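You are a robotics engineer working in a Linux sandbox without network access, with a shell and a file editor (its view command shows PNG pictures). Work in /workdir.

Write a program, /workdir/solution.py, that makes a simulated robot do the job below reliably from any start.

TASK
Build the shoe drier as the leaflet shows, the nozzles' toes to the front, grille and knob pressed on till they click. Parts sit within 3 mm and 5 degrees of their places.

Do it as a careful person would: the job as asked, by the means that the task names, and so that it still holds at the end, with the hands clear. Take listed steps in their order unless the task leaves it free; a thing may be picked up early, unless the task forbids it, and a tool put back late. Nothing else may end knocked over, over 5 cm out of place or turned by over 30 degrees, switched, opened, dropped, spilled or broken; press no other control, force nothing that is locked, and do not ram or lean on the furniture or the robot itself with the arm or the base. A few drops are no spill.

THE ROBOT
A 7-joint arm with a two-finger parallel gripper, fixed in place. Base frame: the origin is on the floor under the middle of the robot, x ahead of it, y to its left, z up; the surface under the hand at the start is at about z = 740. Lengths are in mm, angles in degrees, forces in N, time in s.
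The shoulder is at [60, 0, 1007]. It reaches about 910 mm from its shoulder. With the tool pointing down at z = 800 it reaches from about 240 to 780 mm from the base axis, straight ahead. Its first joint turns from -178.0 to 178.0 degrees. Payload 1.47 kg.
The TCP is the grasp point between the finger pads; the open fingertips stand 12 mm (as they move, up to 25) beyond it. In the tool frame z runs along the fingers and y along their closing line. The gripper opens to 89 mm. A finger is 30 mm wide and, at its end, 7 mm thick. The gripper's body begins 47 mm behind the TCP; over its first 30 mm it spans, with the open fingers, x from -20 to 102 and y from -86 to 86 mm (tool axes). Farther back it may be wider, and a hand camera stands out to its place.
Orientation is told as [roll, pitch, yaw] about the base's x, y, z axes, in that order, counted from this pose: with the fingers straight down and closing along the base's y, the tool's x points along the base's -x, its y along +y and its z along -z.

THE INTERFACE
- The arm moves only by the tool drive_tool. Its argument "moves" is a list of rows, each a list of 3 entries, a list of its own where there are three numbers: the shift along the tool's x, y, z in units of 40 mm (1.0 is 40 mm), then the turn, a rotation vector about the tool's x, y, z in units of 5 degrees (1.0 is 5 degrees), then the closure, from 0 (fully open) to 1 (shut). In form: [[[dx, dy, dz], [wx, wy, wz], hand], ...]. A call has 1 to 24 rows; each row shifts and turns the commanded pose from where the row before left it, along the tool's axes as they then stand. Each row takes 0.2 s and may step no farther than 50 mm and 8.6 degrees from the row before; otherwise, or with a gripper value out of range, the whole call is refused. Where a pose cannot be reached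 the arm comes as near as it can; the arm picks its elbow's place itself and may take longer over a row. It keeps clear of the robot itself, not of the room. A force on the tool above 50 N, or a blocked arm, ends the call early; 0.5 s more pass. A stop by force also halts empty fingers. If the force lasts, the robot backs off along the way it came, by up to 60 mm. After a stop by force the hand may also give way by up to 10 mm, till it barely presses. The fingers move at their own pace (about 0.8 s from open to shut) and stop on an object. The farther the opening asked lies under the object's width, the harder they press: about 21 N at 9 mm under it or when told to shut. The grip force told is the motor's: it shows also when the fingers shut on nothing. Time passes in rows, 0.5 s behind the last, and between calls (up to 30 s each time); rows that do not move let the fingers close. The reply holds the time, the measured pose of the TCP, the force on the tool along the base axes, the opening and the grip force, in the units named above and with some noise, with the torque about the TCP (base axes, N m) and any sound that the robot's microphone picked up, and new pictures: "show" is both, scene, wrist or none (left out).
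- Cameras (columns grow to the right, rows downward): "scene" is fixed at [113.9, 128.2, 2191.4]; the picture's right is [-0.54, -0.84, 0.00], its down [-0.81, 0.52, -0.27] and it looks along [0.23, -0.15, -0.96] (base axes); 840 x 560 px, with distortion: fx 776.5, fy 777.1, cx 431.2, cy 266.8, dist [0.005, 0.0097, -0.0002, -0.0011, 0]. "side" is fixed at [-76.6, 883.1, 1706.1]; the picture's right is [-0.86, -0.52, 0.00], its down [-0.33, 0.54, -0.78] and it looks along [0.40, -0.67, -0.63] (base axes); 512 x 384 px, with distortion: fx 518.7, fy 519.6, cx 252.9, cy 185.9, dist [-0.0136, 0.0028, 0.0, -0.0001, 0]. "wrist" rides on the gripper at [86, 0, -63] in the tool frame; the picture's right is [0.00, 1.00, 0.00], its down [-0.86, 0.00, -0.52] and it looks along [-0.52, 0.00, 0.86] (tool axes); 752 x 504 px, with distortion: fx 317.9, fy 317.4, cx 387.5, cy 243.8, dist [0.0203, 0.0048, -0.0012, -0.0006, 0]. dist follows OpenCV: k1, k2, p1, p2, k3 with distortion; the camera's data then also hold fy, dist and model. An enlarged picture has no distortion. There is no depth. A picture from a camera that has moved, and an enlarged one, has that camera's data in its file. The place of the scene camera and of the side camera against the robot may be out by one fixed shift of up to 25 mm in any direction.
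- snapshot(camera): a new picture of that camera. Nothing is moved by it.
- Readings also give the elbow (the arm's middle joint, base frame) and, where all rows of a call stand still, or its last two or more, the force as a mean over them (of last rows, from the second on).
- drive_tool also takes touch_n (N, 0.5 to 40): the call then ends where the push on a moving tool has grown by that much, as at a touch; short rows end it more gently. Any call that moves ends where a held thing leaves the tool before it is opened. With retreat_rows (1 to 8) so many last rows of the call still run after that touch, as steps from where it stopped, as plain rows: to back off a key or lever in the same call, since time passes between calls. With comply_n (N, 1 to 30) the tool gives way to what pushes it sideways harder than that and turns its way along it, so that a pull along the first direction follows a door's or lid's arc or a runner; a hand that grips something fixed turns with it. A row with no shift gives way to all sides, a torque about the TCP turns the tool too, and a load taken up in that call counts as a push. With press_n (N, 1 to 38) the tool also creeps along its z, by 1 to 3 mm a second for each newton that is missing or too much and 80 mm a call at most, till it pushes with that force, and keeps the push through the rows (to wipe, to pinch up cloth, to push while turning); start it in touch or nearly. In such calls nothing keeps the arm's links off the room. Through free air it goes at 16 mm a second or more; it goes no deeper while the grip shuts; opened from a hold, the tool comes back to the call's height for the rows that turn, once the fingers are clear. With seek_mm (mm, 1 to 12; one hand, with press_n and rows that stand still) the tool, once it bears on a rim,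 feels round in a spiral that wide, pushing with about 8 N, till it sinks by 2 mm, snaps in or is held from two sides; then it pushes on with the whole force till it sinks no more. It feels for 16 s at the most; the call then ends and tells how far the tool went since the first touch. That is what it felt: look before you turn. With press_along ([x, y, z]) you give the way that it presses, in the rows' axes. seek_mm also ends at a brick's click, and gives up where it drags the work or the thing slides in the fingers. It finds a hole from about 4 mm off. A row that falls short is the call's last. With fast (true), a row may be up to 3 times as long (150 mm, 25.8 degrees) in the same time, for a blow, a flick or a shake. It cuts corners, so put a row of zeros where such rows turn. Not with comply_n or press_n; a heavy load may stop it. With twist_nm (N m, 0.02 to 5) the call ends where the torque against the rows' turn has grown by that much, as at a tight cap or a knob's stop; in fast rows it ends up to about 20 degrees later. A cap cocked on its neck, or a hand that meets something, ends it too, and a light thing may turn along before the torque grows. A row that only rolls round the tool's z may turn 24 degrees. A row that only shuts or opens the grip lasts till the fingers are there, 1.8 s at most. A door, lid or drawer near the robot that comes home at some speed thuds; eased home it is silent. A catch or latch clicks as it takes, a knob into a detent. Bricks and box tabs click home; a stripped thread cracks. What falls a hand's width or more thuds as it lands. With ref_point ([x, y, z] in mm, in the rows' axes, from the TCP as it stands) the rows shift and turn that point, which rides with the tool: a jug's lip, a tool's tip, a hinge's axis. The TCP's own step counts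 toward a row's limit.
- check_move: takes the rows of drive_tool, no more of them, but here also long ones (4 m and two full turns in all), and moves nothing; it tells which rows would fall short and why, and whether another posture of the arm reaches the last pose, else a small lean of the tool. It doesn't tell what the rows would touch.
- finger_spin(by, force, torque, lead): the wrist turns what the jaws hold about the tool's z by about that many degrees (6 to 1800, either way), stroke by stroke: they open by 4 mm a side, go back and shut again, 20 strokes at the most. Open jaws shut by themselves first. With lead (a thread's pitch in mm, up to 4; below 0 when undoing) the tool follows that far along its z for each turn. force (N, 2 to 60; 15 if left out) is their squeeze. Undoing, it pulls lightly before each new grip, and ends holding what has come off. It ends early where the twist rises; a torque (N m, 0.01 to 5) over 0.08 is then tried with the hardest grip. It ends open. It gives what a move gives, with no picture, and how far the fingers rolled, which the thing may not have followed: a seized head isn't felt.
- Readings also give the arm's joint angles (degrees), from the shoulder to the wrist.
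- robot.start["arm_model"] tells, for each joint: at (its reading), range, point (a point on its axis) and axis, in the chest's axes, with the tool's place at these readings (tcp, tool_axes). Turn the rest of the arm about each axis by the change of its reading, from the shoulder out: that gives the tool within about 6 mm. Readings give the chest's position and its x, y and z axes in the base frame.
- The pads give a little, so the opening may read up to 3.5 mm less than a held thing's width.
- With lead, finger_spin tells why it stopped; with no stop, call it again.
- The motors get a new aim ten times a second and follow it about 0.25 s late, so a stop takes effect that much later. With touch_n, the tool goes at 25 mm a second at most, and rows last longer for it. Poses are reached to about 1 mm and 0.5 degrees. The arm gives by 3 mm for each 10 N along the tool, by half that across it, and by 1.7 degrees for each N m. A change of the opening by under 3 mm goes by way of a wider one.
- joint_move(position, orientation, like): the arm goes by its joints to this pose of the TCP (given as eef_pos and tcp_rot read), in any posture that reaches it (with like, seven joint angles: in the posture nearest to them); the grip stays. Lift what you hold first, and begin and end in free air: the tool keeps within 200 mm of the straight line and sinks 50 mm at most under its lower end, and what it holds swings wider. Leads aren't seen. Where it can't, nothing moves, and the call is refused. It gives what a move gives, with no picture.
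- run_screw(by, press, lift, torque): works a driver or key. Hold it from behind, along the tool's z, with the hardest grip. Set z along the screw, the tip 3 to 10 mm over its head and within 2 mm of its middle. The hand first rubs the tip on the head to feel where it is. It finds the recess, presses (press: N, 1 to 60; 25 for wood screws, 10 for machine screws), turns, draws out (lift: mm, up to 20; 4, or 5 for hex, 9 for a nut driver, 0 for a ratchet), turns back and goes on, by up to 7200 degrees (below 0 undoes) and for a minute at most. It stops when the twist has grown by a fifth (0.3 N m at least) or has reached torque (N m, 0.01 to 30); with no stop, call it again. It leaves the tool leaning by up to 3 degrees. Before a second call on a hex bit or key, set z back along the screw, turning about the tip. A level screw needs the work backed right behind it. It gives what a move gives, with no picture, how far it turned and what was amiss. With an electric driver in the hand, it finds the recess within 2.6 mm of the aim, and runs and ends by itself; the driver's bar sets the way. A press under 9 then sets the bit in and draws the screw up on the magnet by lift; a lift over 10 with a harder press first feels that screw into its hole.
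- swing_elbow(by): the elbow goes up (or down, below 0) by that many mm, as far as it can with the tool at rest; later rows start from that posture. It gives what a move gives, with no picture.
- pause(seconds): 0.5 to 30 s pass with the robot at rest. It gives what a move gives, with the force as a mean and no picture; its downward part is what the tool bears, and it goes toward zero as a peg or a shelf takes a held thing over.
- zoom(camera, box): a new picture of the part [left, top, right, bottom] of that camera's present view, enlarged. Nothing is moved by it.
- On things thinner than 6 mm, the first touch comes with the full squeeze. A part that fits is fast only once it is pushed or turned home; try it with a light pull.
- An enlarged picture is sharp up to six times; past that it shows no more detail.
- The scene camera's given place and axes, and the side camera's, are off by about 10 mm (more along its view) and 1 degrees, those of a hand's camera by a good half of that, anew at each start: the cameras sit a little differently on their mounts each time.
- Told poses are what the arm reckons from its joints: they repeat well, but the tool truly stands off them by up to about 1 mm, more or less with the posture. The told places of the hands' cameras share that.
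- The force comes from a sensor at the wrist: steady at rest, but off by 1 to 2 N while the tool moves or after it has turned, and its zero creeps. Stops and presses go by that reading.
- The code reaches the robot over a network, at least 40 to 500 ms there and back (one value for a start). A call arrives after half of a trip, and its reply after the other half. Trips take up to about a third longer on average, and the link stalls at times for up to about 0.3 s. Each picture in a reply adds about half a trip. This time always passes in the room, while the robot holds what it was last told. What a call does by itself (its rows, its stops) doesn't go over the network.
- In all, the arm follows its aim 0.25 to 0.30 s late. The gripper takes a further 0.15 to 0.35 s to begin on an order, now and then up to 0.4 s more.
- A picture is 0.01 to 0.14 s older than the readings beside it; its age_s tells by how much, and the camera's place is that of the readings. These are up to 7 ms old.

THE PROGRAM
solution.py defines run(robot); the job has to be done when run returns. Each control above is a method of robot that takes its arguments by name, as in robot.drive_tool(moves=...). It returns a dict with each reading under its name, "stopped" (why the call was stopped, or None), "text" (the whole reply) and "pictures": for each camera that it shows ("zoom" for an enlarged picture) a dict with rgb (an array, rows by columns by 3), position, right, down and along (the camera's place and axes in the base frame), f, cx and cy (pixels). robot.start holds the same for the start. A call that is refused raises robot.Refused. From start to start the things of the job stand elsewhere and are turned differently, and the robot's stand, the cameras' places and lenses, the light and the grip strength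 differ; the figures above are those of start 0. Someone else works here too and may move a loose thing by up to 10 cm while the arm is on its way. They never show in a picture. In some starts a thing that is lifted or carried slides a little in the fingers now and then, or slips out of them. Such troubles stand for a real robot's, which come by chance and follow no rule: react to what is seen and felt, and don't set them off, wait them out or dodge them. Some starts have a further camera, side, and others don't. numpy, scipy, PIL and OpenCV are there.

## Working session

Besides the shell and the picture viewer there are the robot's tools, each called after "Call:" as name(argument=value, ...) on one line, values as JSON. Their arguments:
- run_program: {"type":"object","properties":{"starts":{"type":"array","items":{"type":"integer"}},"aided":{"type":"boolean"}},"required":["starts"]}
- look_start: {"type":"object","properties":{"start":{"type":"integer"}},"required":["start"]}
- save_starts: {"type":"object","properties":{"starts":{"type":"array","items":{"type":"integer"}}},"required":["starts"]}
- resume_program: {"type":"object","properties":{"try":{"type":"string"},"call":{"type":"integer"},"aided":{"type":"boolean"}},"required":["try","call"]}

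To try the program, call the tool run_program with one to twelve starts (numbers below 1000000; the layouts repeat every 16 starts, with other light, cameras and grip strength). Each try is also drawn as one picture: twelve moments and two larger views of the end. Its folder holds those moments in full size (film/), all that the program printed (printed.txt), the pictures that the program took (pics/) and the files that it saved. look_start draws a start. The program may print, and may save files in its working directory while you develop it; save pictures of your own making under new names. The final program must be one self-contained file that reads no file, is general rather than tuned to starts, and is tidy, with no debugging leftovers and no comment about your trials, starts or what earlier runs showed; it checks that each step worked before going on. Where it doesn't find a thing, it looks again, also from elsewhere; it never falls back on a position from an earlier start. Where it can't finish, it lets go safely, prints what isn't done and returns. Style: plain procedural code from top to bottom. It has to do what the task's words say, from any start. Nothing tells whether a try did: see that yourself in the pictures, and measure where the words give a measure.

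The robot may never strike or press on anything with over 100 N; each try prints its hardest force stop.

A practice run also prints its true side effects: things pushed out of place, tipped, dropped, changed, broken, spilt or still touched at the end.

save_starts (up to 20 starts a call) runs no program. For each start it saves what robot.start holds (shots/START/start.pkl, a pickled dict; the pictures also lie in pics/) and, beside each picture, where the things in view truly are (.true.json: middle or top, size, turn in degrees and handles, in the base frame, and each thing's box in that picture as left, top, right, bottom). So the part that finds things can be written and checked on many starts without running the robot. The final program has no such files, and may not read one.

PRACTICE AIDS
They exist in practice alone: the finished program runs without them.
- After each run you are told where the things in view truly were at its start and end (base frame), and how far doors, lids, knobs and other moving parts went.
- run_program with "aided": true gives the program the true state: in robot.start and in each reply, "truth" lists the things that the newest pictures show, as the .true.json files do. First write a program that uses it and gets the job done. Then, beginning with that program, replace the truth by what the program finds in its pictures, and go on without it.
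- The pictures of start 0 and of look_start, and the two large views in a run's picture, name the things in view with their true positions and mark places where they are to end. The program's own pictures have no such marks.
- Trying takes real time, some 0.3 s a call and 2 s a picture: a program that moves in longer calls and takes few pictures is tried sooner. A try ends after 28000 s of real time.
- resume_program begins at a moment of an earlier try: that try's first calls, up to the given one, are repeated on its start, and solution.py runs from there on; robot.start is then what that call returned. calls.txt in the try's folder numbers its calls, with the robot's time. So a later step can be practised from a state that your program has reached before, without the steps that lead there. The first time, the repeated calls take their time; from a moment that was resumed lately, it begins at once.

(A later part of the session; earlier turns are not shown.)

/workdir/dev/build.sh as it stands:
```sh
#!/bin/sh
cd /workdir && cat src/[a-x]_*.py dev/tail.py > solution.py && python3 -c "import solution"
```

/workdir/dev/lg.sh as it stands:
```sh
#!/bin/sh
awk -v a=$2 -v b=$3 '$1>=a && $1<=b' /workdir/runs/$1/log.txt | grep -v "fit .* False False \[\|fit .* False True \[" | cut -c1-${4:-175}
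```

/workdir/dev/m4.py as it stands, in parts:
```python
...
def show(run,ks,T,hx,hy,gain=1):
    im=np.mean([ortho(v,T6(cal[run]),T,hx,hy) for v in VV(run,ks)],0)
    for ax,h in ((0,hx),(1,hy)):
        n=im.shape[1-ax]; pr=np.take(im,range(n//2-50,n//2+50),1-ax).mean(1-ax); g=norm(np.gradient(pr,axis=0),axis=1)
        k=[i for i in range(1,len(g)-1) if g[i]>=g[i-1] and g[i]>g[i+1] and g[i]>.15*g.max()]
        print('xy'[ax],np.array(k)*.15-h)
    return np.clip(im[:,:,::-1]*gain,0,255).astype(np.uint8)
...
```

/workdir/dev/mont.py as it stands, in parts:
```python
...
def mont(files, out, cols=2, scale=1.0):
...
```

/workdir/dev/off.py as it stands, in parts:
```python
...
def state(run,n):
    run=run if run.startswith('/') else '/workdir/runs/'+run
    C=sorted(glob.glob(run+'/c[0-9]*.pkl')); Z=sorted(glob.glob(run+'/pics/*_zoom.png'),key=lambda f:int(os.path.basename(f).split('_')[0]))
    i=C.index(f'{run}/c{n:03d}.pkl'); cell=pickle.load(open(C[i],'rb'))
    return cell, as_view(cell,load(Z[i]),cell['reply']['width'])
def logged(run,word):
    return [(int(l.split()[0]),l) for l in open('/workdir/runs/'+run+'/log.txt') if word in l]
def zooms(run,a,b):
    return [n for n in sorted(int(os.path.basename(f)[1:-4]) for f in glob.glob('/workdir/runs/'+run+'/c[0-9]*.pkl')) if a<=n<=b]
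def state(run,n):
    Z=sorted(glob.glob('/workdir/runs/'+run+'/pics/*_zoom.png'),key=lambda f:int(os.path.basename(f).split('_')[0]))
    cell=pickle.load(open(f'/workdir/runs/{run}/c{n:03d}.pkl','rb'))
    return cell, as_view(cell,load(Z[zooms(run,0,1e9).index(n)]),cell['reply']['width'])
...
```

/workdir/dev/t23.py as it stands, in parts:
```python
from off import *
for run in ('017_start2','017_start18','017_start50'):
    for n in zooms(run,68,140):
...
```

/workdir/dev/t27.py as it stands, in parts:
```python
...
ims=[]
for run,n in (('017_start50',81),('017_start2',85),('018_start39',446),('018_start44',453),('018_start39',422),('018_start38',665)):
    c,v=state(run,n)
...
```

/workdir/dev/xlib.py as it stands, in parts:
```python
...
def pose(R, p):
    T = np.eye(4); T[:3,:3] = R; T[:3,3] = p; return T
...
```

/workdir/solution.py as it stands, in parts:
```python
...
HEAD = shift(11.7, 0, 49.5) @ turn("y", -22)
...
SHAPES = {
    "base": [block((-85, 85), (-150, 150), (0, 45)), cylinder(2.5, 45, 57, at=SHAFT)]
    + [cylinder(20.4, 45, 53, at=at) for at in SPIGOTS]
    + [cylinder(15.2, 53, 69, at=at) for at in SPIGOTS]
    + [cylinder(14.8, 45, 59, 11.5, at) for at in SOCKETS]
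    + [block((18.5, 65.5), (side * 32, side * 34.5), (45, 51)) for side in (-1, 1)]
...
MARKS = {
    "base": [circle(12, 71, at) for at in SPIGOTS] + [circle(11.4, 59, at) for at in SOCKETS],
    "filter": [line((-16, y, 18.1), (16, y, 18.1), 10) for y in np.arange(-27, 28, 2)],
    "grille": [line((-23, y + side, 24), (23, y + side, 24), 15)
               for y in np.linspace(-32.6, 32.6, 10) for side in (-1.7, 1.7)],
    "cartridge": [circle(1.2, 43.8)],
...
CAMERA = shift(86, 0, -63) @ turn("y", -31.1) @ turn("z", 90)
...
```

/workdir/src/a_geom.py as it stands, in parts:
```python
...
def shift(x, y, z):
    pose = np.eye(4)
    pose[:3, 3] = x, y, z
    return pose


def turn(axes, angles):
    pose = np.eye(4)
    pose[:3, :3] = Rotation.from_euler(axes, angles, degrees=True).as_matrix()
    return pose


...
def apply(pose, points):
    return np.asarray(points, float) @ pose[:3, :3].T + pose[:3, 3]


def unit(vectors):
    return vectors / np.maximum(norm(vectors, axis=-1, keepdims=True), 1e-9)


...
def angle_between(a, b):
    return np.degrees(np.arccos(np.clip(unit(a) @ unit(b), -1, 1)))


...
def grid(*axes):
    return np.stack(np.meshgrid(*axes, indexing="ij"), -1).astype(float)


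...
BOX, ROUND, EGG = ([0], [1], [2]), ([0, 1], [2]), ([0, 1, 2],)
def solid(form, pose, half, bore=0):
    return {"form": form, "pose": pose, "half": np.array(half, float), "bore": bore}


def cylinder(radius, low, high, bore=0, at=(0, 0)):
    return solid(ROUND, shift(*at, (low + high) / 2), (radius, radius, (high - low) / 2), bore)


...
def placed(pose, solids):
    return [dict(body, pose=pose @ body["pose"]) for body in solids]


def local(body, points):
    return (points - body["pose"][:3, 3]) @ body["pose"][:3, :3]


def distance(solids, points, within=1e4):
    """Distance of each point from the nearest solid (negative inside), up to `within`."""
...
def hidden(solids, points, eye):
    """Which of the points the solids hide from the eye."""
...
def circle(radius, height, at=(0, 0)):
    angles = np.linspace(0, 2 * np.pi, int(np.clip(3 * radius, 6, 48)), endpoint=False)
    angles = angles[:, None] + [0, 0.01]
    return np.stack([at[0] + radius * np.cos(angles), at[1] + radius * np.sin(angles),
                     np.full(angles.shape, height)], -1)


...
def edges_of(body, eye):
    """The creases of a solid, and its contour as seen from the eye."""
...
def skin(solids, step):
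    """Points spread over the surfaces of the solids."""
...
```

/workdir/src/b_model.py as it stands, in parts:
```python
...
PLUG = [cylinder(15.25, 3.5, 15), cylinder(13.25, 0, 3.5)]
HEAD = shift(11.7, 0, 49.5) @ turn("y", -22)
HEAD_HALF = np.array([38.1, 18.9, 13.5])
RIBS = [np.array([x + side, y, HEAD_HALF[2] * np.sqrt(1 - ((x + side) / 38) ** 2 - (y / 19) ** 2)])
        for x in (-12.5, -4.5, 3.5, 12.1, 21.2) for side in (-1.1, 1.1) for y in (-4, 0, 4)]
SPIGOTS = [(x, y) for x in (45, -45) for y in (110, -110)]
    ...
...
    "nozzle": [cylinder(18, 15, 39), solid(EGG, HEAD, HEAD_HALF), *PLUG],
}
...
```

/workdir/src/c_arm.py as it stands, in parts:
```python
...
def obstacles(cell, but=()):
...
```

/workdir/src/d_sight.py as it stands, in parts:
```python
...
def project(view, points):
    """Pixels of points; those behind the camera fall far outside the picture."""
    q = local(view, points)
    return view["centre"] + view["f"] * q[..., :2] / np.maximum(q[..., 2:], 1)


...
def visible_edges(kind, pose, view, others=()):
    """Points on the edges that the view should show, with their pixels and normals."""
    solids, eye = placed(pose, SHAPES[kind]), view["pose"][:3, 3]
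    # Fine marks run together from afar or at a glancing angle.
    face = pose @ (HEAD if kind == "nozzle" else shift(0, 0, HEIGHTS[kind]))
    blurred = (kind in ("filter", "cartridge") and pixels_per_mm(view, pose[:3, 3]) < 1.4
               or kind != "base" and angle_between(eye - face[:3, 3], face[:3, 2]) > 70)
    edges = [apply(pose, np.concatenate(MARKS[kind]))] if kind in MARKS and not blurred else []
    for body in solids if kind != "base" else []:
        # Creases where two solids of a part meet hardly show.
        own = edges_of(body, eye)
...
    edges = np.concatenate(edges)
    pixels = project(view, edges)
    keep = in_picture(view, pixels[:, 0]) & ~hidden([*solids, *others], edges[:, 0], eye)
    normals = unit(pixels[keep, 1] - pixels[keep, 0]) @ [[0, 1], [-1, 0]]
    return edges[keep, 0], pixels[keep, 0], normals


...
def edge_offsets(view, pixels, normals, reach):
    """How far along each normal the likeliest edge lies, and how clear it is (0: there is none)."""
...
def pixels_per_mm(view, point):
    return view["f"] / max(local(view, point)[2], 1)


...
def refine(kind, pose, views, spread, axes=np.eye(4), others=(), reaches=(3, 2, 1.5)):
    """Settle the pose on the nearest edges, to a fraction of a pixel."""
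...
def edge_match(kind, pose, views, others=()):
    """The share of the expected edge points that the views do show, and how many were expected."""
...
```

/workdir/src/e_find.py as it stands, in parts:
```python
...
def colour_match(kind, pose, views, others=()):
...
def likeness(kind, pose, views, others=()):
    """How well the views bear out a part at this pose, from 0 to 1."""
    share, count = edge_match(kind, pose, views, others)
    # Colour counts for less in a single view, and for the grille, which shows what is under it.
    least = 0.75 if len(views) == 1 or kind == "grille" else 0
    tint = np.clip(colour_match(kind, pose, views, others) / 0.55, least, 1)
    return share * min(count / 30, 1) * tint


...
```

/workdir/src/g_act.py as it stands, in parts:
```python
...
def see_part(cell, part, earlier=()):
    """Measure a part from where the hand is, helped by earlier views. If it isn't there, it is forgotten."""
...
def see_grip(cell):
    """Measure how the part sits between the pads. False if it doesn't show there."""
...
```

View /workdir/dev/o1.png

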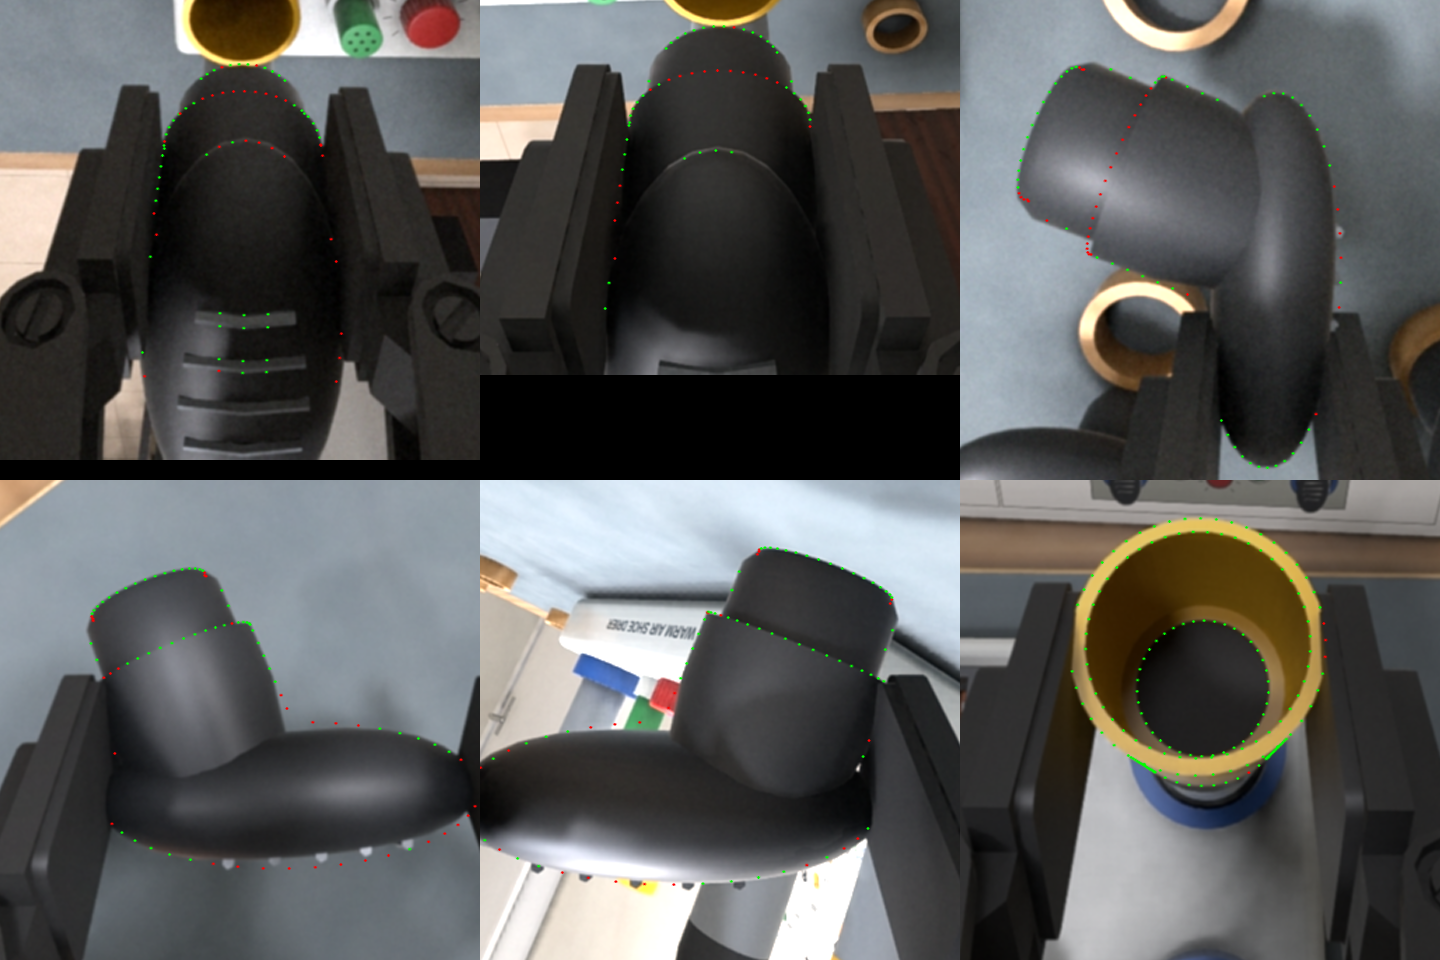

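```bash
cd /workdir && python - <<'E'
p='src/d_sight.py'; s=open(p).read()
s=s.replace('''        # Creases where two solids of a part meet hardly show.
        own = edges_of(body, eye)
        edges.append(own[distance([other for other in solids if other is not body], own[:, 0], 4) > 2.6])
''','''        # Edges hardly show where two solids of a part meet, nor where a neck is seen against its plug.
        own, rest = edges_of(body, eye), [other for other in solids if other is not body]
        clear = distance(rest, own[:, 0], 4) > 2.6
        if body is solids[0] and rest:
            clear &= ~hidden(placed(pose, PLUG), own[:, 0], 2 * own[:, 0] - eye) | (local(body, own[:, 0])[:, 2] > 0)
        edges.append(own[clear])
''')
open(p,'w').write(s)
p='src/e_find.py'; s=open(p).read()
s=s.replace('''    # Colour counts for less in a single view, and for the grille, which shows what is under it.
    least = 0.75 if len(views) == 1 or kind == "grille" else 0
    tint = np.clip(colour_match(kind, pose, views, others) / 0.55, least, 1)
    return share * min(count / 30, 1) * tint
''','''    # Colour is no guide in a single view, nor for the grille, which shows what is under it.
    if len(views) > 1 and kind != "grille":
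        share *= min(colour_match(kind, pose, views, others) / 0.55, 1)
    return share * min(count / 30, 1)
''')
open(p,'w').write(s)
E
cd dev; cat > m8.py <<'E'
import off
from off import *
off.trace=lambda *a: None
D=[]
for run in ('018_start38','018_start50','017_start2','017_start34','017_start18','017_start50','018_start42','018_start43'):
    for n,l in logged(run,' grip nozzle')+logged(run,' see nozzle'):
        c,v=state(run,n); off.take_view=lambda *a: v; c['tool']=v['told']@inv(CAMERA)
        if c['held']: see_grip(c); D.append(([v],c['tool']@c['grip'],(2,.5,2,.5,5,.5),c['tool'],obstacles(c)))
        else:
            P=min((p for p in c['parts'] if p['kind']=='nozzle' and p['place'] is None),key=lambda p:norm(p['pose'][:3,3]-apply(c['tool'],(0,0,60))))
            pc,pv=state(run,zooms(run,0,n-1)[-1]); pre=[pv] if pc['held'] is None else []
            see_part(c,P,pre); st=P['pose'][2,2]>.99
            if st or pre: D.append(([v]+pre,P['pose'],(2,2,.1,.3,.3,3) if st else (2,2,1,4,4,3),np.eye(4),obstacles(c,[P])))
D=[(vs,p,s,a,[b for b in o if distance([b],p[None,:3,3]).min()<60]) for vs,p,s,a,o in D]
side=np.array([abs(angle_between(d[0][0]['pose'][:3,3]-d[1][:3,3],(d[1]@HEAD)[:3,2])-90)<35 and abs(unit(d[0][0]['pose'][:3,3]-d[1][:3,3])@d[1][:3,1])>.6 for d in D]); print(len(D),side.sum())
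def setp(q):
    H=shift(q[0],0,q[1])@turn('y',q[2]); off.HEAD=H; h=np.array(q[3:6])
    R=[np.array([x+q[7]+s,y,q[6]+h[2]*np.sqrt(1-((x+q[7]+s)/38)**2-(y/19)**2)]) for x in (-12.5,-4.5,3.5,12.1,21.2) for s in(-1.1,1.1) for y in(-4,0,4)]
    SHAPES['nozzle']=[cylinder(18,15,q[8]),solid(EGG,H,h),*PLUG]; MARKS['nozzle']=[apply(H,[[p,p+(0,.1,0)] for p in R])]
def ev(q,keep=False):
    setp(q); out=[]
    for i,(vs,p,s,a,o) in enumerate(D):
        f=refine('nozzle',p,vs,s,a,o,(4,2.5,1.5))
        if keep: D[i]=(vs,f,s,a,o)
        v=vs[0]; _,px,nm=visible_edges('nozzle',f,v,v['fingers']+o); d,c=edge_offsets(v,px,nm,3)
        out.append(((c>0)/(1+(d/pixels_per_mm(v,f[:3,3])/.35)**2)).mean())
    out=np.array(out); return out[side].mean(),out[~side].mean()
q=np.array([11.7,49.5,-22,38.1,18.9,12.5,1,0,39]); st=np.array([.4,.4,1.5,.3,.3,.5,.5,.4,0]); best=ev(q); print(best)
t=time.time()
for r in range(4):
    for i in np.flatnonzero(st):
        for sg in(1,-1):
            moved=False
            while time.time()-t<430:
                z=q.copy(); z[i]+=sg*st[i]; e=ev(z)
                if sum(e)<=sum(best): break
                q,best,moved=z,e,True
            if moved: break
    print(q,best,flush=True); st*=.6
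E
OMP_NUM_THREADS=1 python m8.py
```

```text
124 23
(np.float64(0.6996759722736685), np.float64(0.7249279461749468))
[ 11.7  49.1 -22.   38.1  18.9  13.   -0.5   0.   39. ] (np.float64(0.7082555254450809), np.float64(0.7949131793854337))
[ 11.94  48.86 -21.1   38.1   18.9   13.3   -0.5    0.    39.  ] (np.float64(0.7289772058442878), np.float64(0.7875100807706593))
[ 12.08  49.15 -21.1   38.1   18.9   13.12  -0.5    0.    39.  ] (np.float64(0.7393393718428128), np.float64(0.7915200553810882))
[ 12.17  48.98 -21.1   38.1   18.9   13.23  -0.5    0.    39.  ] (np.float64(0.7423112087035217), np.float64(0.793127299602045))
```

```bash
cd /workdir/dev && cat > t30.py <<'E'
import off
from off import *
off.trace=lambda *a: off.__dict__.update(LAST=a)
ims=[]
for arg in sys.argv[1:]:
    r,n=arg.split(':'); run=r.replace('_','_start'); n=int(n)
    c,v=state(run,n); off.take_view=lambda *a: v; c['tool']=v['told']@inv(CAMERA)
    if c['held']: see_grip(c); P=c['held']; pose=c['tool']@c['grip']
    else:
        P=min((p for p in c['parts'] if p['place'] is None),key=lambda p:norm(p['pose'][:3,3]-apply(c['tool'],(0,0,60)))); see_part(c,P); pose=P['pose']
    print(arg,np.round(off.LAST[2],2),apply(inv(pose@HEAD),v['pose'][:3,3]).round())
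    g=grid(np.arange(75,-5,-1/6),[0],np.arange(-35,60,1/6))[:,0,:,::-1]
    im=np.clip(1.5*cv2.remap(v['image'],np.float32(project(v,apply(pose,g))),None,cv2.INTER_CUBIC),0,255).astype(np.uint8)[:,:,::-1].copy()
    pts,_,_=visible_edges('nozzle',pose,v,v['fingers']); e=apply(inv(pose),v['pose'][:3,3]); q=apply(inv(pose),pts); q=q+(q-e)*(-q[:,1:2]/(q-e)[:,1:2])
    for p in q: cv2.circle(im,(int((p[0]+35)*6*16),int((75-p[2])*6*16)),24,(0,0,255),-1,cv2.LINE_AA,4)
    ims.append(im)
mont(ims,'o1.png',2,1)
E
python t30.py 017_2:85 017_50:91 018_38:722 018_50:572
```

```text
017_2:85 [0.54 0.82 0.8 ] [-36. -98.   8.]
017_50:91 0.76 [ -21. -162.    3.]
018_38:722 [0.61 0.61 0.55 0.56] [ -5. 131. -13.]
018_50:572 [0.51 0.71 0.69 0.71] [  -5. -116.  -11.]
```

View /workdir/dev/o1.png

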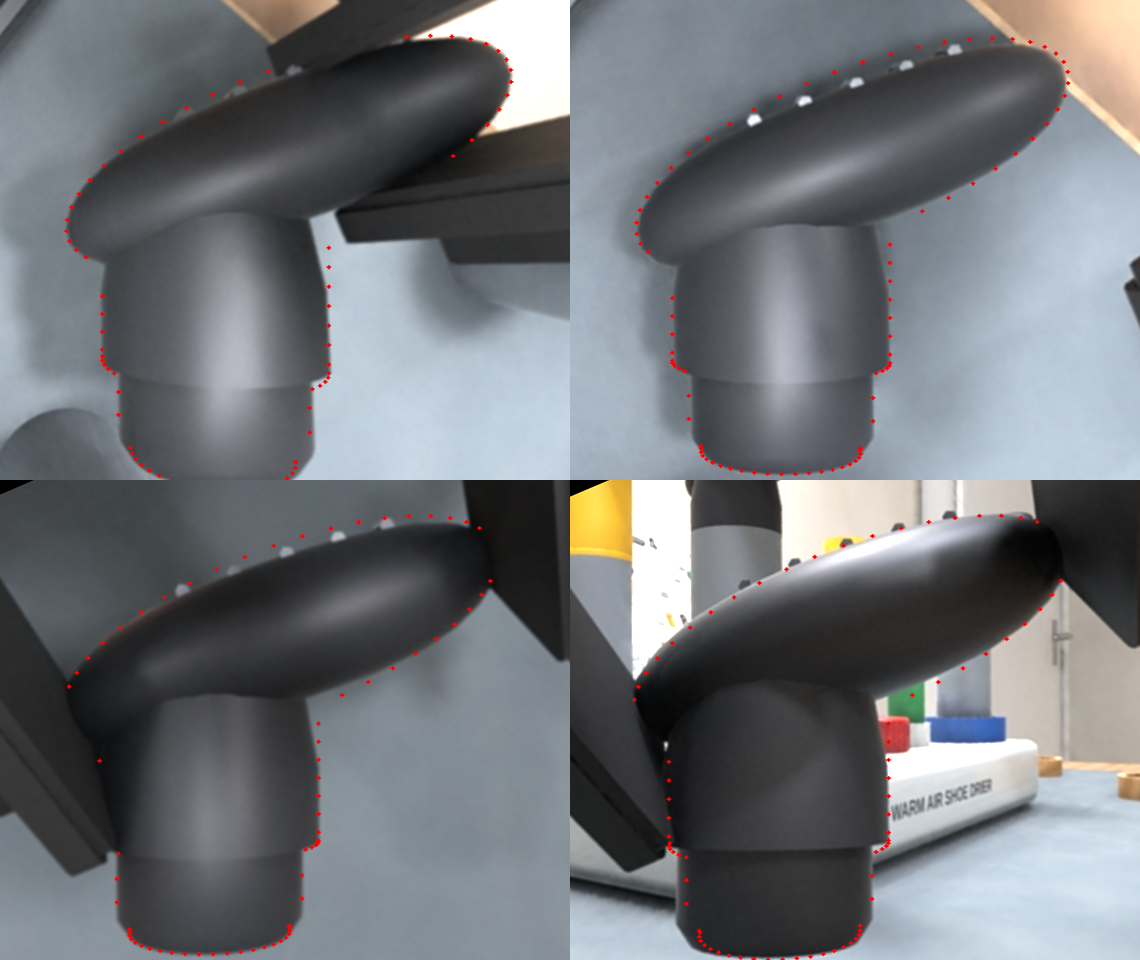

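```bash
cd /workdir/dev && python - <<'E'
s=open('m8.py').read()
s=s.replace("R=[np.array([x+q[7]+s,y,q[6]+h[2]*np.sqrt(1-((x+q[7]+s)/38)**2-(y/19)**2)])","R=[np.array([x+q[7]+s,y,q[6]+q[9]*x+13.5*np.sqrt(1-((x+q[7]+s)/38)**2-(y/19)**2)])")
s=s.replace("apply(H,[[p,","apply(shift(11.7,0,49.5)@turn('y',-22),[[p,")
s=s.replace("q=np.array([11.7,49.5,-22,38.1,18.9,12.5,1,0,39]); st=np.array([.4,.4,1.5,.3,.3,.5,.5,.4,0])","q=np.array([12,49,-21,38.1,19,float(sys.argv[1]),0,0,39,0]); st=np.array([.4,.4,1,.3,.3,.3,.4,.3,0,.02])")
open('m8.py','w').write(s)
E
export OMP_NUM_THREADS=1; python m8.py 12 > a.txt & python m8.py 12.6; wait; cat a.txt
```

```text
124 23
(np.float64(0.6864224520988828), np.float64(0.7112750818606843))
[ 12.   49.4 -21.   38.4  19.   12.9  -1.2   0.   39.    0. ] (np.float64(0.7227349884507086), np.float64(0.7570908081939811))
[ 12.24  49.4  -21.    38.22  19.    12.9   -1.2    0.    39.     0.  ] (np.float64(0.7373891249780564), np.float64(0.772444172659233))
[ 12.24  49.4  -21.    38.22  18.89  13.01  -1.2    0.    39.     0.  ] (np.float64(0.7386017477450784), np.float64(0.7787592688308704))
[ 12.24  49.31 -21.    38.16  18.89  13.01  -1.2    0.    39.     0.  ] (np.float64(0.7403040130728911), np.float64(0.7813973332013664))bash:  6288 Killed                     python m8.py 12.6
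```

```bash
cd /workdir && python - <<'E'
p='src/b_model.py'; s=open(p).read()
s=s.replace('HEAD = shift(11.7, 0, 49.5) @ turn("y", -22)','HEAD = shift(12.15, 0, 49.1) @ turn("y", -21.1)').replace("[38.1, 18.9, 13.5]","[38.1, 18.9, 13.05]").replace("HEAD_HALF[2] * np.sqrt","12.6 * np.sqrt")
s=s.replace('HEAD_HALF = np.array([38.1, 18.9, 13.05])\n','').replace("solid(EGG, HEAD, HEAD_HALF)","solid(EGG, HEAD, (38.1, 18.9, 13.05))")
open(p,'w').write(s)
E
grep -n HEAD_HALF src/*; cd dev; export OMP_NUM_THREADS=1; python t28.py 018_start38 018_start39 018_start44 018_start50 > a.txt & python t28.py 018_start28 018_start42 018_start43 018_start45 017_start2 017_start34 > b.txt; wait; cat a.txt b.txt | grep nozzle
```

```text
018_start38 647 grip nozzle 0.71 0.87 [-5.6  0.3  8.4] [0.2 0.1 0.2] -0.3
018_start38 652 grip nozzle 0.74 0.84 [-0.1 -0.1  0. ] [ 5.2 -0.1 -7.8] 5.4
018_start38 671 grip nozzle 0.71 0.85 [  3.4  -0.8 -11.3] [-1.8  0.3 -1.3] 5.0
018_start38 722 grip nozzle 0.69 0.68 [ 0.4 -1.   0.5] [ 1.5 -0.6 -2. ] 7.0
018_start38 726 grip nozzle 0.75 0.78 [-0.2 -0.1  0.2] [ 0.8  0.3 -2.2] 7.2
018_start38 552 see nozzle 0.83 0.96 [ 0.3 -0.2  0. ] [ 0.2 -0.1  0. ] 0.0
018_start38 596 see nozzle 0.8 0.99 [-2.1  1.  -0. ] [-1.9  0.2 -0. ] 0.0
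018_start38 641 see nozzle 0.81 0.96 [-4.1 -0.6  5.4] [-4.6 -0.7  4.3] 8.0
018_start38 657 see nozzle 0.66 0.91 [2.2 0.  1.1] [ 5.4  8.4 -0. ] 2.3
018_start38 665 see nozzle 0.77 0.98 [ 4.2  9.  -3.9] [ 3.   7.6 -1.9] 8.7
018_start38 695 see nozzle 0.78 0.76 [ 0.1 -0.4 -4. ] [-1.2 -1.7 -0. ] 1.0
018_start38 716 see nozzle 0.85 0.65 [ 0.6  0.1 -0. ] [-0.7 -1.9  0. ] 0.4
018_start38 731 see nozzle 0.82 0.94 [ 2.3  0.1 -0. ] [ 1.1  0.3 -0. ] 0.0
018_start50 521 grip nozzle 0.76 0.72 [-1.6 -0.4  1.8] [-8.3 -0.1  6.8] -12.8
018_start50 545 grip nozzle 0.7 0.94 [0.1 0.3 1.3] [0.2 0.7 1.2] -0.2
018_start50 549 grip nozzle 0.7 0.89 [-0.4 -0.2  0.3] [ 0.   0.1 -0. ] 0.7
018_start50 568 grip nozzle 0.78 0.78 [-1.   0.6  2.1] [-0.3  0.1 -0.3] 5.4
018_start50 572 grip nozzle 0.86 0.79 [ 0.2  0.  -0.2] [ 1.  -0.5 -3. ] 8.4
018_start50 595 grip nozzle 0.87 0.92 [-1.4 -0.2  2.4] [-0.1 -0.2  0.3] -0.1
018_start50 539 see nozzle 0.74 0.81 [ 1.4  1.8 -0. ] [ 1.3 -0.7 -0. ] 0.6
018_start50 554 see nozzle 0.72 0.84 [ 2.  -1.7 -0. ] [ 0.7  0.  -2. ] 0.8
018_start50 562 see nozzle 0.73 0.78 [-0.9  2.3 -2.2] [-2.6  2.1 -0. ] 0.3
018_start50 577 see nozzle 0.83 0.96 [-1.6  3.4 -0. ] [-1.1  2.9  0. ] 0.0
('grip', 'nozzle') 44 [0.86 0.87 1.3  1.31]
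('see', 'nozzle') 46 [0.92 0.94 1.75 1.54]
017_start2 75 see nozzle 0.8 0.79 [ 0.2  0.2 -2.1] [ 0.3 -1.6 -0. ] 0.1
017_start2 90 see nozzle 0.81 0.84 [-0.2  4.2 -3.4] [-0.9  2.  -0. ] 0.5
017_start34 81 grip nozzle 0.82 0.82 [-0.  -0.8 -0.1] [-0.7  1.   0.2] 1.9
017_start34 86 grip nozzle 0.8 0.78 [-0.7 -0.4  1. ] [-1.5  1.4  1.1] 0.7
017_start34 75 see nozzle 0.82 0.79 [ 0.2 -0.5 -2.9] [ 0.6 -2.5 -0. ] 0.7
017_start34 91 see nozzle 0.75 0.76 [-0.6  2.7 -5.2] [-1.1  0.8 -2. ] 0.3
('grip', 'nozzle') 40 [0.9  0.88 0.58 0.68]
('see', 'nozzle') 40 [0.94 0.94 1.42 1.02]
```

```bash
cd /workdir/dev && sh lg.sh 018_start50 510 535 150; python t29.py 018_50:521 018_50:525 018_38:716 018_38:695 018_50:562 018_43:568
```

```text
515  792.8 see nozzle 0.99 [-0.24 -0.69 -0.  ] 0.00 s092.jpg
519  799.7 closed 36.00 36 [ 0.03 -0.17  0.15] [-0.3  -0.1  -0.02] [-0.30 0.70 -0.20] 28.00
521  801.8 grip nozzle [0.70 0.76 0.73 0.73 0.69 0.67 0.58 0.49] [-1.62 -0.4   1.8 ] [-0.02  1.02  0.68] s093.jpg
525  807.9 grip nozzle [0.90 0.92 0.91] [-0.03  0.36  0.  ] [-0.75  0.02 -0.24] s094.jpg
526  807.9 seat riser 0.92 98 [-0.23  0.41 -0.19] [ 0.06  0.01 -0.  ] s095.jpg
528  814.6 lowered [-0.57 -0.76 -2.23] [0.00 -0.10 1.60] False
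531  817.9 see nozzle 0.96 [ 0.86 -0.79 -0.  ] 0.00 s096.jpg
531  817.9 LEFT 17 1.17 0.22
531  817.9 PLAN 18 nozzle [ 591.72 -114.96  769.46] 22.83 90.00 True
018_50:521 [0.63 0.67 0.66 0.72] [-8.3 -0.1  6.8] [ -0.1 -12.8   0. ]
018_50:525 [0.92 0.88 0.86] [0.1 0.4 0.4] [-1.   0.1 -0.2]
018_38:716 0.82 [-0.8 -1.1  2.7] 6.3
018_38:695 0.76 [-1.1 -1.7 -0. ] 0.9
018_50:562 0.78 [-2.6  2.1 -0. ] 0.3
018_43:568 [0.78 0.92 0.9 ] [ 0.9 -0.   1.2] [-0.2  4.9  0.4]
```

View /workdir/dev/o1.png

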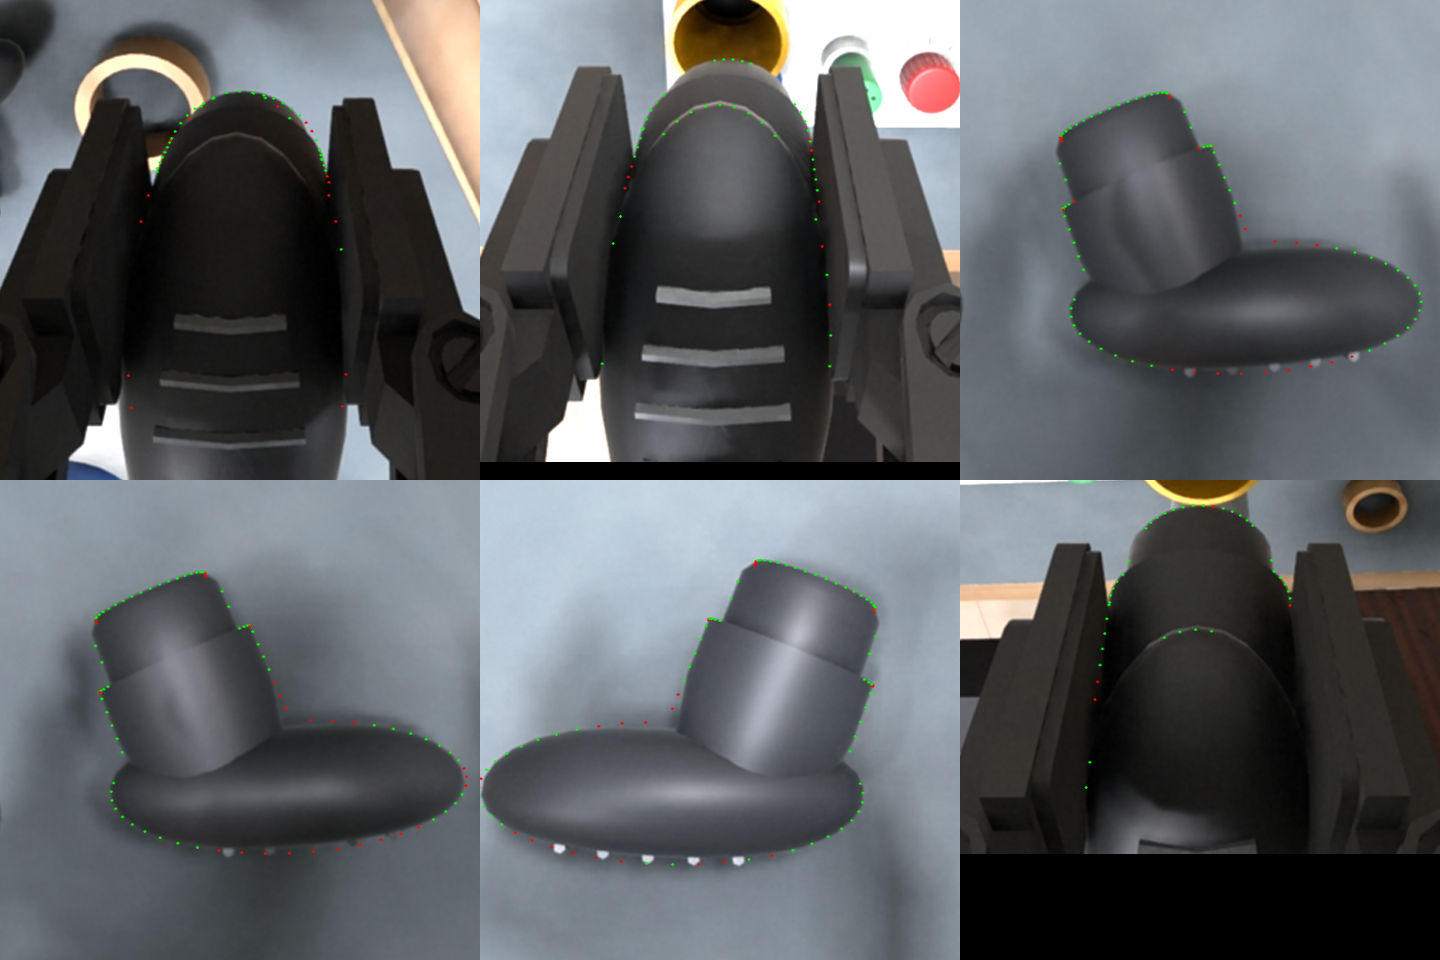

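```bash
cd /workdir && grep -n -A2 "^RIBS" src/b_model.py; python - <<'E'
p='src/b_model.py'; s=open(p).read()
s=s.replace("12.6 * np.sqrt","0.6 + 13.5 * np.sqrt").replace("(-12.5, -4.5, 3.5, 12.1, 21.2)","(-13, -5, 3, 11.6, 20.7)")
open(p,'w').write(s)
s=open('dev/m8.py').read()
s=s[:s.index("def setp")].replace("'017_start18','017_start50',","")+'''
def setp(q):
    R=[np.array([x+s,y,q[5]+q[6]*x+13.5*np.sqrt(1-((x+s)/38)**2)-q[7]*abs(y)]) for x in q[:5] for s in(-q[8],q[8]) for y in(-4,0,4)]
    MARKS['nozzle']=[apply(HEAD,[[p,p+(0,.1,0)] for p in R])]
def ev(q):
    setp(q); out=[]
    for i,(vs,p,s,a,o) in enumerate(D):
        if side[i]: continue
        f=refine('nozzle',p,vs,s,a,o,(4,2.5,1.5))
        v=vs[0]; _,px,nm=visible_edges('nozzle',f,v,v['fingers']+o); d,c=edge_offsets(v,px,nm,3)
        out.append(((c>0)/(1+(d/pixels_per_mm(v,f[:3,3])/.35)**2)).sum())
    return np.mean(out)
for i,(vs,p,s,a,o) in enumerate(D):
    if len(vs)>1 and abs(p[2,1])>.9: f=refine('nozzle',p,vs,(3,3,3,8,8,8),a,o,(5,4,3,2,1.5)); print(f[2,:3].round(3),round(apply(f,skin(SHAPES['nozzle'],2))[:,2].min(),1),edge_match('nozzle',f,vs,o))
q=np.array([-13,-5,3,11.6,20.7,.6,0,.08,1.1]); st=np.array([.3,.3,.3,.3,.3,.3,.02,.06,.1]); best=ev(q); print(best)
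t=time.time()
for r in range(3):
    for i in np.flatnonzero(st):
        for sg in(1,-1):
            moved=False
            while time.time()-t<400:
                z=q.copy(); z[i]+=sg*st[i]; e=ev(z)
                if e<=best: break
                q,best,moved=z,e,True
            if moved: break
    print(q,best,flush=True); st*=.6
'''
open('dev/m9.py','w').write(s)
E
cd dev; OMP_NUM_THREADS=1 python m9.py
```

```text
11:RIBS = [np.array([x + side, y, 12.6 * np.sqrt(1 - ((x + side) / 38) ** 2 - (y / 19) ** 2)])
12-        for x in (-12.5, -4.5, 3.5, 12.1, 21.2) for side in (-1.1, 1.1) for y in (-4, 0, 4)]
13-SPIGOTS = [(x, y) for x in (45, -45) for y in (110, -110)]
102 17
[ 0.15  0.99 -0.04] 748.5 (np.float64(0.7833333333333333), 180)
[ 0.18  0.98 -0.04] 748.4 (np.float64(0.8709677419354839), 217)
[ 0.19  0.98 -0.04] 747.7 (np.float64(0.645933014354067), 209)
[ 0.16  0.99 -0.03] 748.6 (np.float64(0.6540284360189573), 211)
[ 0.18 -0.98 -0.03] 748.8 (np.float64(0.7988505747126436), 174)
[ 0.16 -0.99 -0.03] 749.4 (np.float64(0.6994219653179191), 173)
[ 0.17 -0.99 -0.04] 749.6 (np.float64(0.7758620689655172), 174)
[ 0.15 -0.99 -0.04] 749.2 (np.float64(0.8387096774193549), 186)
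[ 0.17 -0.99 -0.03] 748.6 (np.float64(0.6858638743455497), 191)
57.468197390374776
[-13.    -5.     3.3   11.6   20.1   -0.3    0.     0.14   1.1 ] 59.09184264589484
[-12.82  -4.82   3.3   11.78  20.1   -0.3    0.     0.14   1.1 ] 59.55961590566905
[-12.82  -4.93   3.3   11.78  20.1   -0.19  -0.01   0.14   1.06] 59.80497388483603
```

```bash
cd /workdir; wc -l src/*.py; grep -n "RIBS" -B3 -A8 src/b_model.py
```

```text
  205 src/a_geom.py
  101 src/b_model.py
  179 src/c_arm.py
  344 src/d_sight.py
  227 src/e_find.py
  193 src/f_plan.py
  380 src/g_act.py
 1629 total
8-# The base's frame has x to its back and y to its left.
9-PLUG = [cylinder(15.25, 3.5, 15), cylinder(13.25, 0, 3.5)]
10-HEAD = shift(12.15, 0, 49.1) @ turn("y", -21.1)
11:RIBS = [np.array([x + side, y, 0.6 + 13.5 * np.sqrt(1 - ((x + side) / 38) ** 2 - (y / 19) ** 2)])
12-        for x in (-13, -5, 3, 11.6, 20.7) for side in (-1.1, 1.1) for y in (-4, 0, 4)]
13-SPIGOTS = [(x, y) for x in (45, -45) for y in (110, -110)]
14-SOCKETS = [(-36, 46), (-36, -46)]
15-SHAFT, WELL = (-46, 0), (42, 0)
16-
17-SHAPES = {
18-    "base": [block((-85, 85), (-150, 150), (0, 45)), cylinder(2.5, 45, 57, at=SHAFT)]
19-    + [cylinder(20.4, 45, 53, at=at) for at in SPIGOTS]
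--
39-               for y in np.linspace(-32.6, 32.6, 10) for side in (-1.7, 1.7)],
40-    "cartridge": [circle(1.2, 43.8)],
41-    "riser": [circle(12.85, 17.5)],
42:    "nozzle": [apply(HEAD, [[point, point + (0, 0.1, 0)] for point in RIBS])],
43-}
44-
45-
46-def seat(kind, at, height, depth, yaw=0):
47-    """Where a part belongs on the base, and how far it slides in or on to get there."""
48-    return {"kind": kind, "pose": shift(*at, height) @ turn("z", yaw), "depth": depth}
49-
50-
```

```bash
cd /workdir; cat src/b_model.py
```

```text
# ---------------------------------------------------------------- the kit and the bench

UP = np.array([0, 0, 1.0])

# A part's frame lies in the middle of its foot with z up; a nozzle's toe points along x.
# The base's frame has x to its back and y to its left.
PLUG = [cylinder(15.25, 3.5, 15), cylinder(13.25, 0, 3.5)]
HEAD = shift(12.15, 0, 49.1) @ turn("y", -21.1)
RIBS = [np.array([x + side, y, 0.6 + 13.5 * np.sqrt(1 - ((x + side) / 38) ** 2 - (y / 19) ** 2)])
        for x in (-13, -5, 3, 11.6, 20.7) for side in (-1.1, 1.1) for y in (-4, 0, 4)]
SPIGOTS = [(x, y) for x in (45, -45) for y in (110, -110)]
SOCKETS = [(-36, 46), (-36, -46)]
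SHAFT, WELL = (-46, 0), (42, 0)

SHAPES = {
    "base": [block((-85, 85), (-150, 150), (0, 45)), cylinder(2.5, 45, 57, at=SHAFT)]
    + [cylinder(20.4, 45, 53, at=at) for at in SPIGOTS]
    + [cylinder(15.2, 53, 69, at=at) for at in SPIGOTS]
    + [cylinder(14.8, 45, 59, 11.5, at) for at in SOCKETS]
    + [block((18.5, 65.5), (side * 32, side * 34.5), (45, 51)) for side in (-1, 1)]
    + [block((42 + side * 21, 42 + side * 23.5), (-32, 32), (45, 51)) for side in (-1, 1)],
    "filter": [block((-19.6, 19.6), (-30.6, 30.6), (0.4, 17.6))],
    "grille": [block((-27.1, 27.1), (-38.1, 38.1), (0, 24))],
    "cartridge": [cylinder(10.7, 1.4, 43.7)],
    "knob": [cylinder(14.8, 0.8, 17.2)],
    "collar": [cylinder(27, 0, 16, 21)],
    "air tube": [cylinder(18, 0, 85, 15.85)],
    "riser": [cylinder(18, 15, 65, 15.85), *PLUG],
    "nozzle": [cylinder(18, 15, 39), solid(EGG, HEAD, (38.1, 18.9, 13.05)), *PLUG],
}

# Edges that show on a part besides those of its solids.
MARKS = {
    "base": [circle(12, 71, at) for at in SPIGOTS] + [circle(11.4, 59, at) for at in SOCKETS],
    "filter": [line((-16, y, 18.1), (16, y, 18.1), 10) for y in np.arange(-27, 28, 2)],
    "grille": [line((-23, y + side, 24), (23, y + side, 24), 15)
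               for y in np.linspace(-32.6, 32.6, 10) for side in (-1.7, 1.7)],
    "cartridge": [circle(1.2, 43.8)],
    "riser": [circle(12.85, 17.5)],
    "nozzle": [apply(HEAD, [[point, point + (0, 0.1, 0)] for point in RIBS])],
}


def seat(kind, at, height, depth, yaw=0):
    """Where a part belongs on the base, and how far it slides in or on to get there."""
    return {"kind": kind, "pose": shift(*at, height) @ turn("z", yaw), "depth": depth}


# The leaflet's steps in their order. The risers go on the two back tubes.
SEATS = ([seat("filter", WELL, 45, 6), seat("grille", WELL, 45, 18)]
         + [seat("cartridge", at, 45, 14) for at in SOCKETS] + [seat("knob", SHAFT, 45, 12)]
         + [seat("collar", at, 45, 26) for at in SPIGOTS]
         + [seat("air tube", at, 53, 18) for at in SPIGOTS]
         + [seat("riser", at, 123, 15) for at in SPIGOTS[:2]]
         + [seat("nozzle", at, 123, 15, 180) for at in SPIGOTS[2:]]
         + [seat("nozzle", at, 173, 15, 180) for at in SPIGOTS[:2]])
CLICKING = ("grille", "knob")

# The bench, in the frame of the base as it stands at first.
HOLDERS = [(x, y) for x in (-23.5, -138.5) for y in (-225, -335)]
MAT = block((-226, 116), (-409, 409), (-10, 0))
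TABLE = [block((-254, 530), (-600, 488), (-60, -10)), block((-254, 124), (-600, 600), (-60, -10))]
SHELF = block((133, 560), (496, 1400), (-750, 1200))
BENCH = [MAT, *TABLE, SHELF] + [cylinder(21, 0, 16, 16.3, at) for at in HOLDERS]

# The leaflet's frame lies in the middle of its lower edge, with x up the page.
LEAFLET = [block((0, 305), (-212, 212), (-6, 2))]


# ---------------------------------------------------------------- the hand

FULL_WIDTH = 89
POINTING_DOWN = np.diag([-1.0, 1, -1, 1])
CAMERA = shift(86, 0, -63) @ turn("y", -31.1) @ turn("z", 90)

# The hand may cover the foot of the picture. This is that strip, in the camera's frame.
HOOD = [block((-40, 40), (13.5, 30), (19, 20))]


def fingertip(width):
    """How far the fingertips stand beyond the TCP; they swing on links 55 mm long."""
    return np.sqrt(55 ** 2 - (width / 2 - 9) ** 2) - 29.7


def finger_solids(width):
    tip, y = fingertip(width), width / 2
    lean = np.degrees(np.arcsin((y - 9) / 55))
    finger = [block((-15.5, 15.5), (y, y + 7), (tip - 40, tip)),
              block((-15.5, 15.5), (y + 2, y + 12), (tip - 40, tip - 17)),
              block((-17, 17), (y + 3, y + 19), (tip - 54, tip - 38)),
              block((-15, 15), (y + 10, y + 34), (tip - 69, tip - 50)),
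              solid(BOX, shift(0, 28, -83) @ turn("x", -lean) @ shift(0, 0, 22), (17, 16, 26))]
    return finger + placed(turn("z", 180), finger)


def body_solids():
    return [block((-20, 20), (-50, 50), (-100, -66)), block((-38, 38), (-50, 50), (-150, -85)),
            solid(BOX, CAMERA @ shift(0, 0, -10), (24, 22, 16)),
            solid(BOX, shift(62, 0, -112) @ turn("y", 42), (8, 12, 45))]
```

```bash
cd /workdir; python - <<'E'
p='src/b_model.py'
s=open(p).read()
old='''RIBS = [np.array([x + side, y, 0.6 + 13.5 * np.sqrt(1 - ((x + side) / 38) ** 2 - (y / 19) ** 2)])
        for x in (-13, -5, 3, 11.6, 20.7) for side in (-1.1, 1.1) for y in (-4, 0, 4)]'''
new='''RIBS = [np.array([x + side, y, 13.4 * np.sqrt(1 - ((x + side) / 38) ** 2) - 0.12 * abs(y)])
        for x in (-12.8, -4.9, 3.3, 11.8, 20.1) for side in (-1.1, 1.1) for y in (-4, 0, 4)]'''
assert old in s
open(p,'w').write(s.replace(old,new))
E
sh dev/build.sh; cd dev; OMP_NUM_THREADS=1 python t29.py 018_50:521 018_50:525 018_42:504 018_43:568
```

```text
018_50:521 [0.72 0.73 0.7  0.68] [-0.6 -0.2  1. ] [-0.2  1.1  0. ]
018_50:525 [0.87 0.9  0.89] [ 0.9  0.3 -0.8] [-0.3 -0.1 -0.3]
018_42:504 [0.73 0.86 0.82] [ 1.   0.3 -1.9] [-0.2 -2.2 -0. ]
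018_43:568 [0.78 0.92 0.9 ] [ 0.9 -0.   1.2] [-0.2  4.9  0.4]
```

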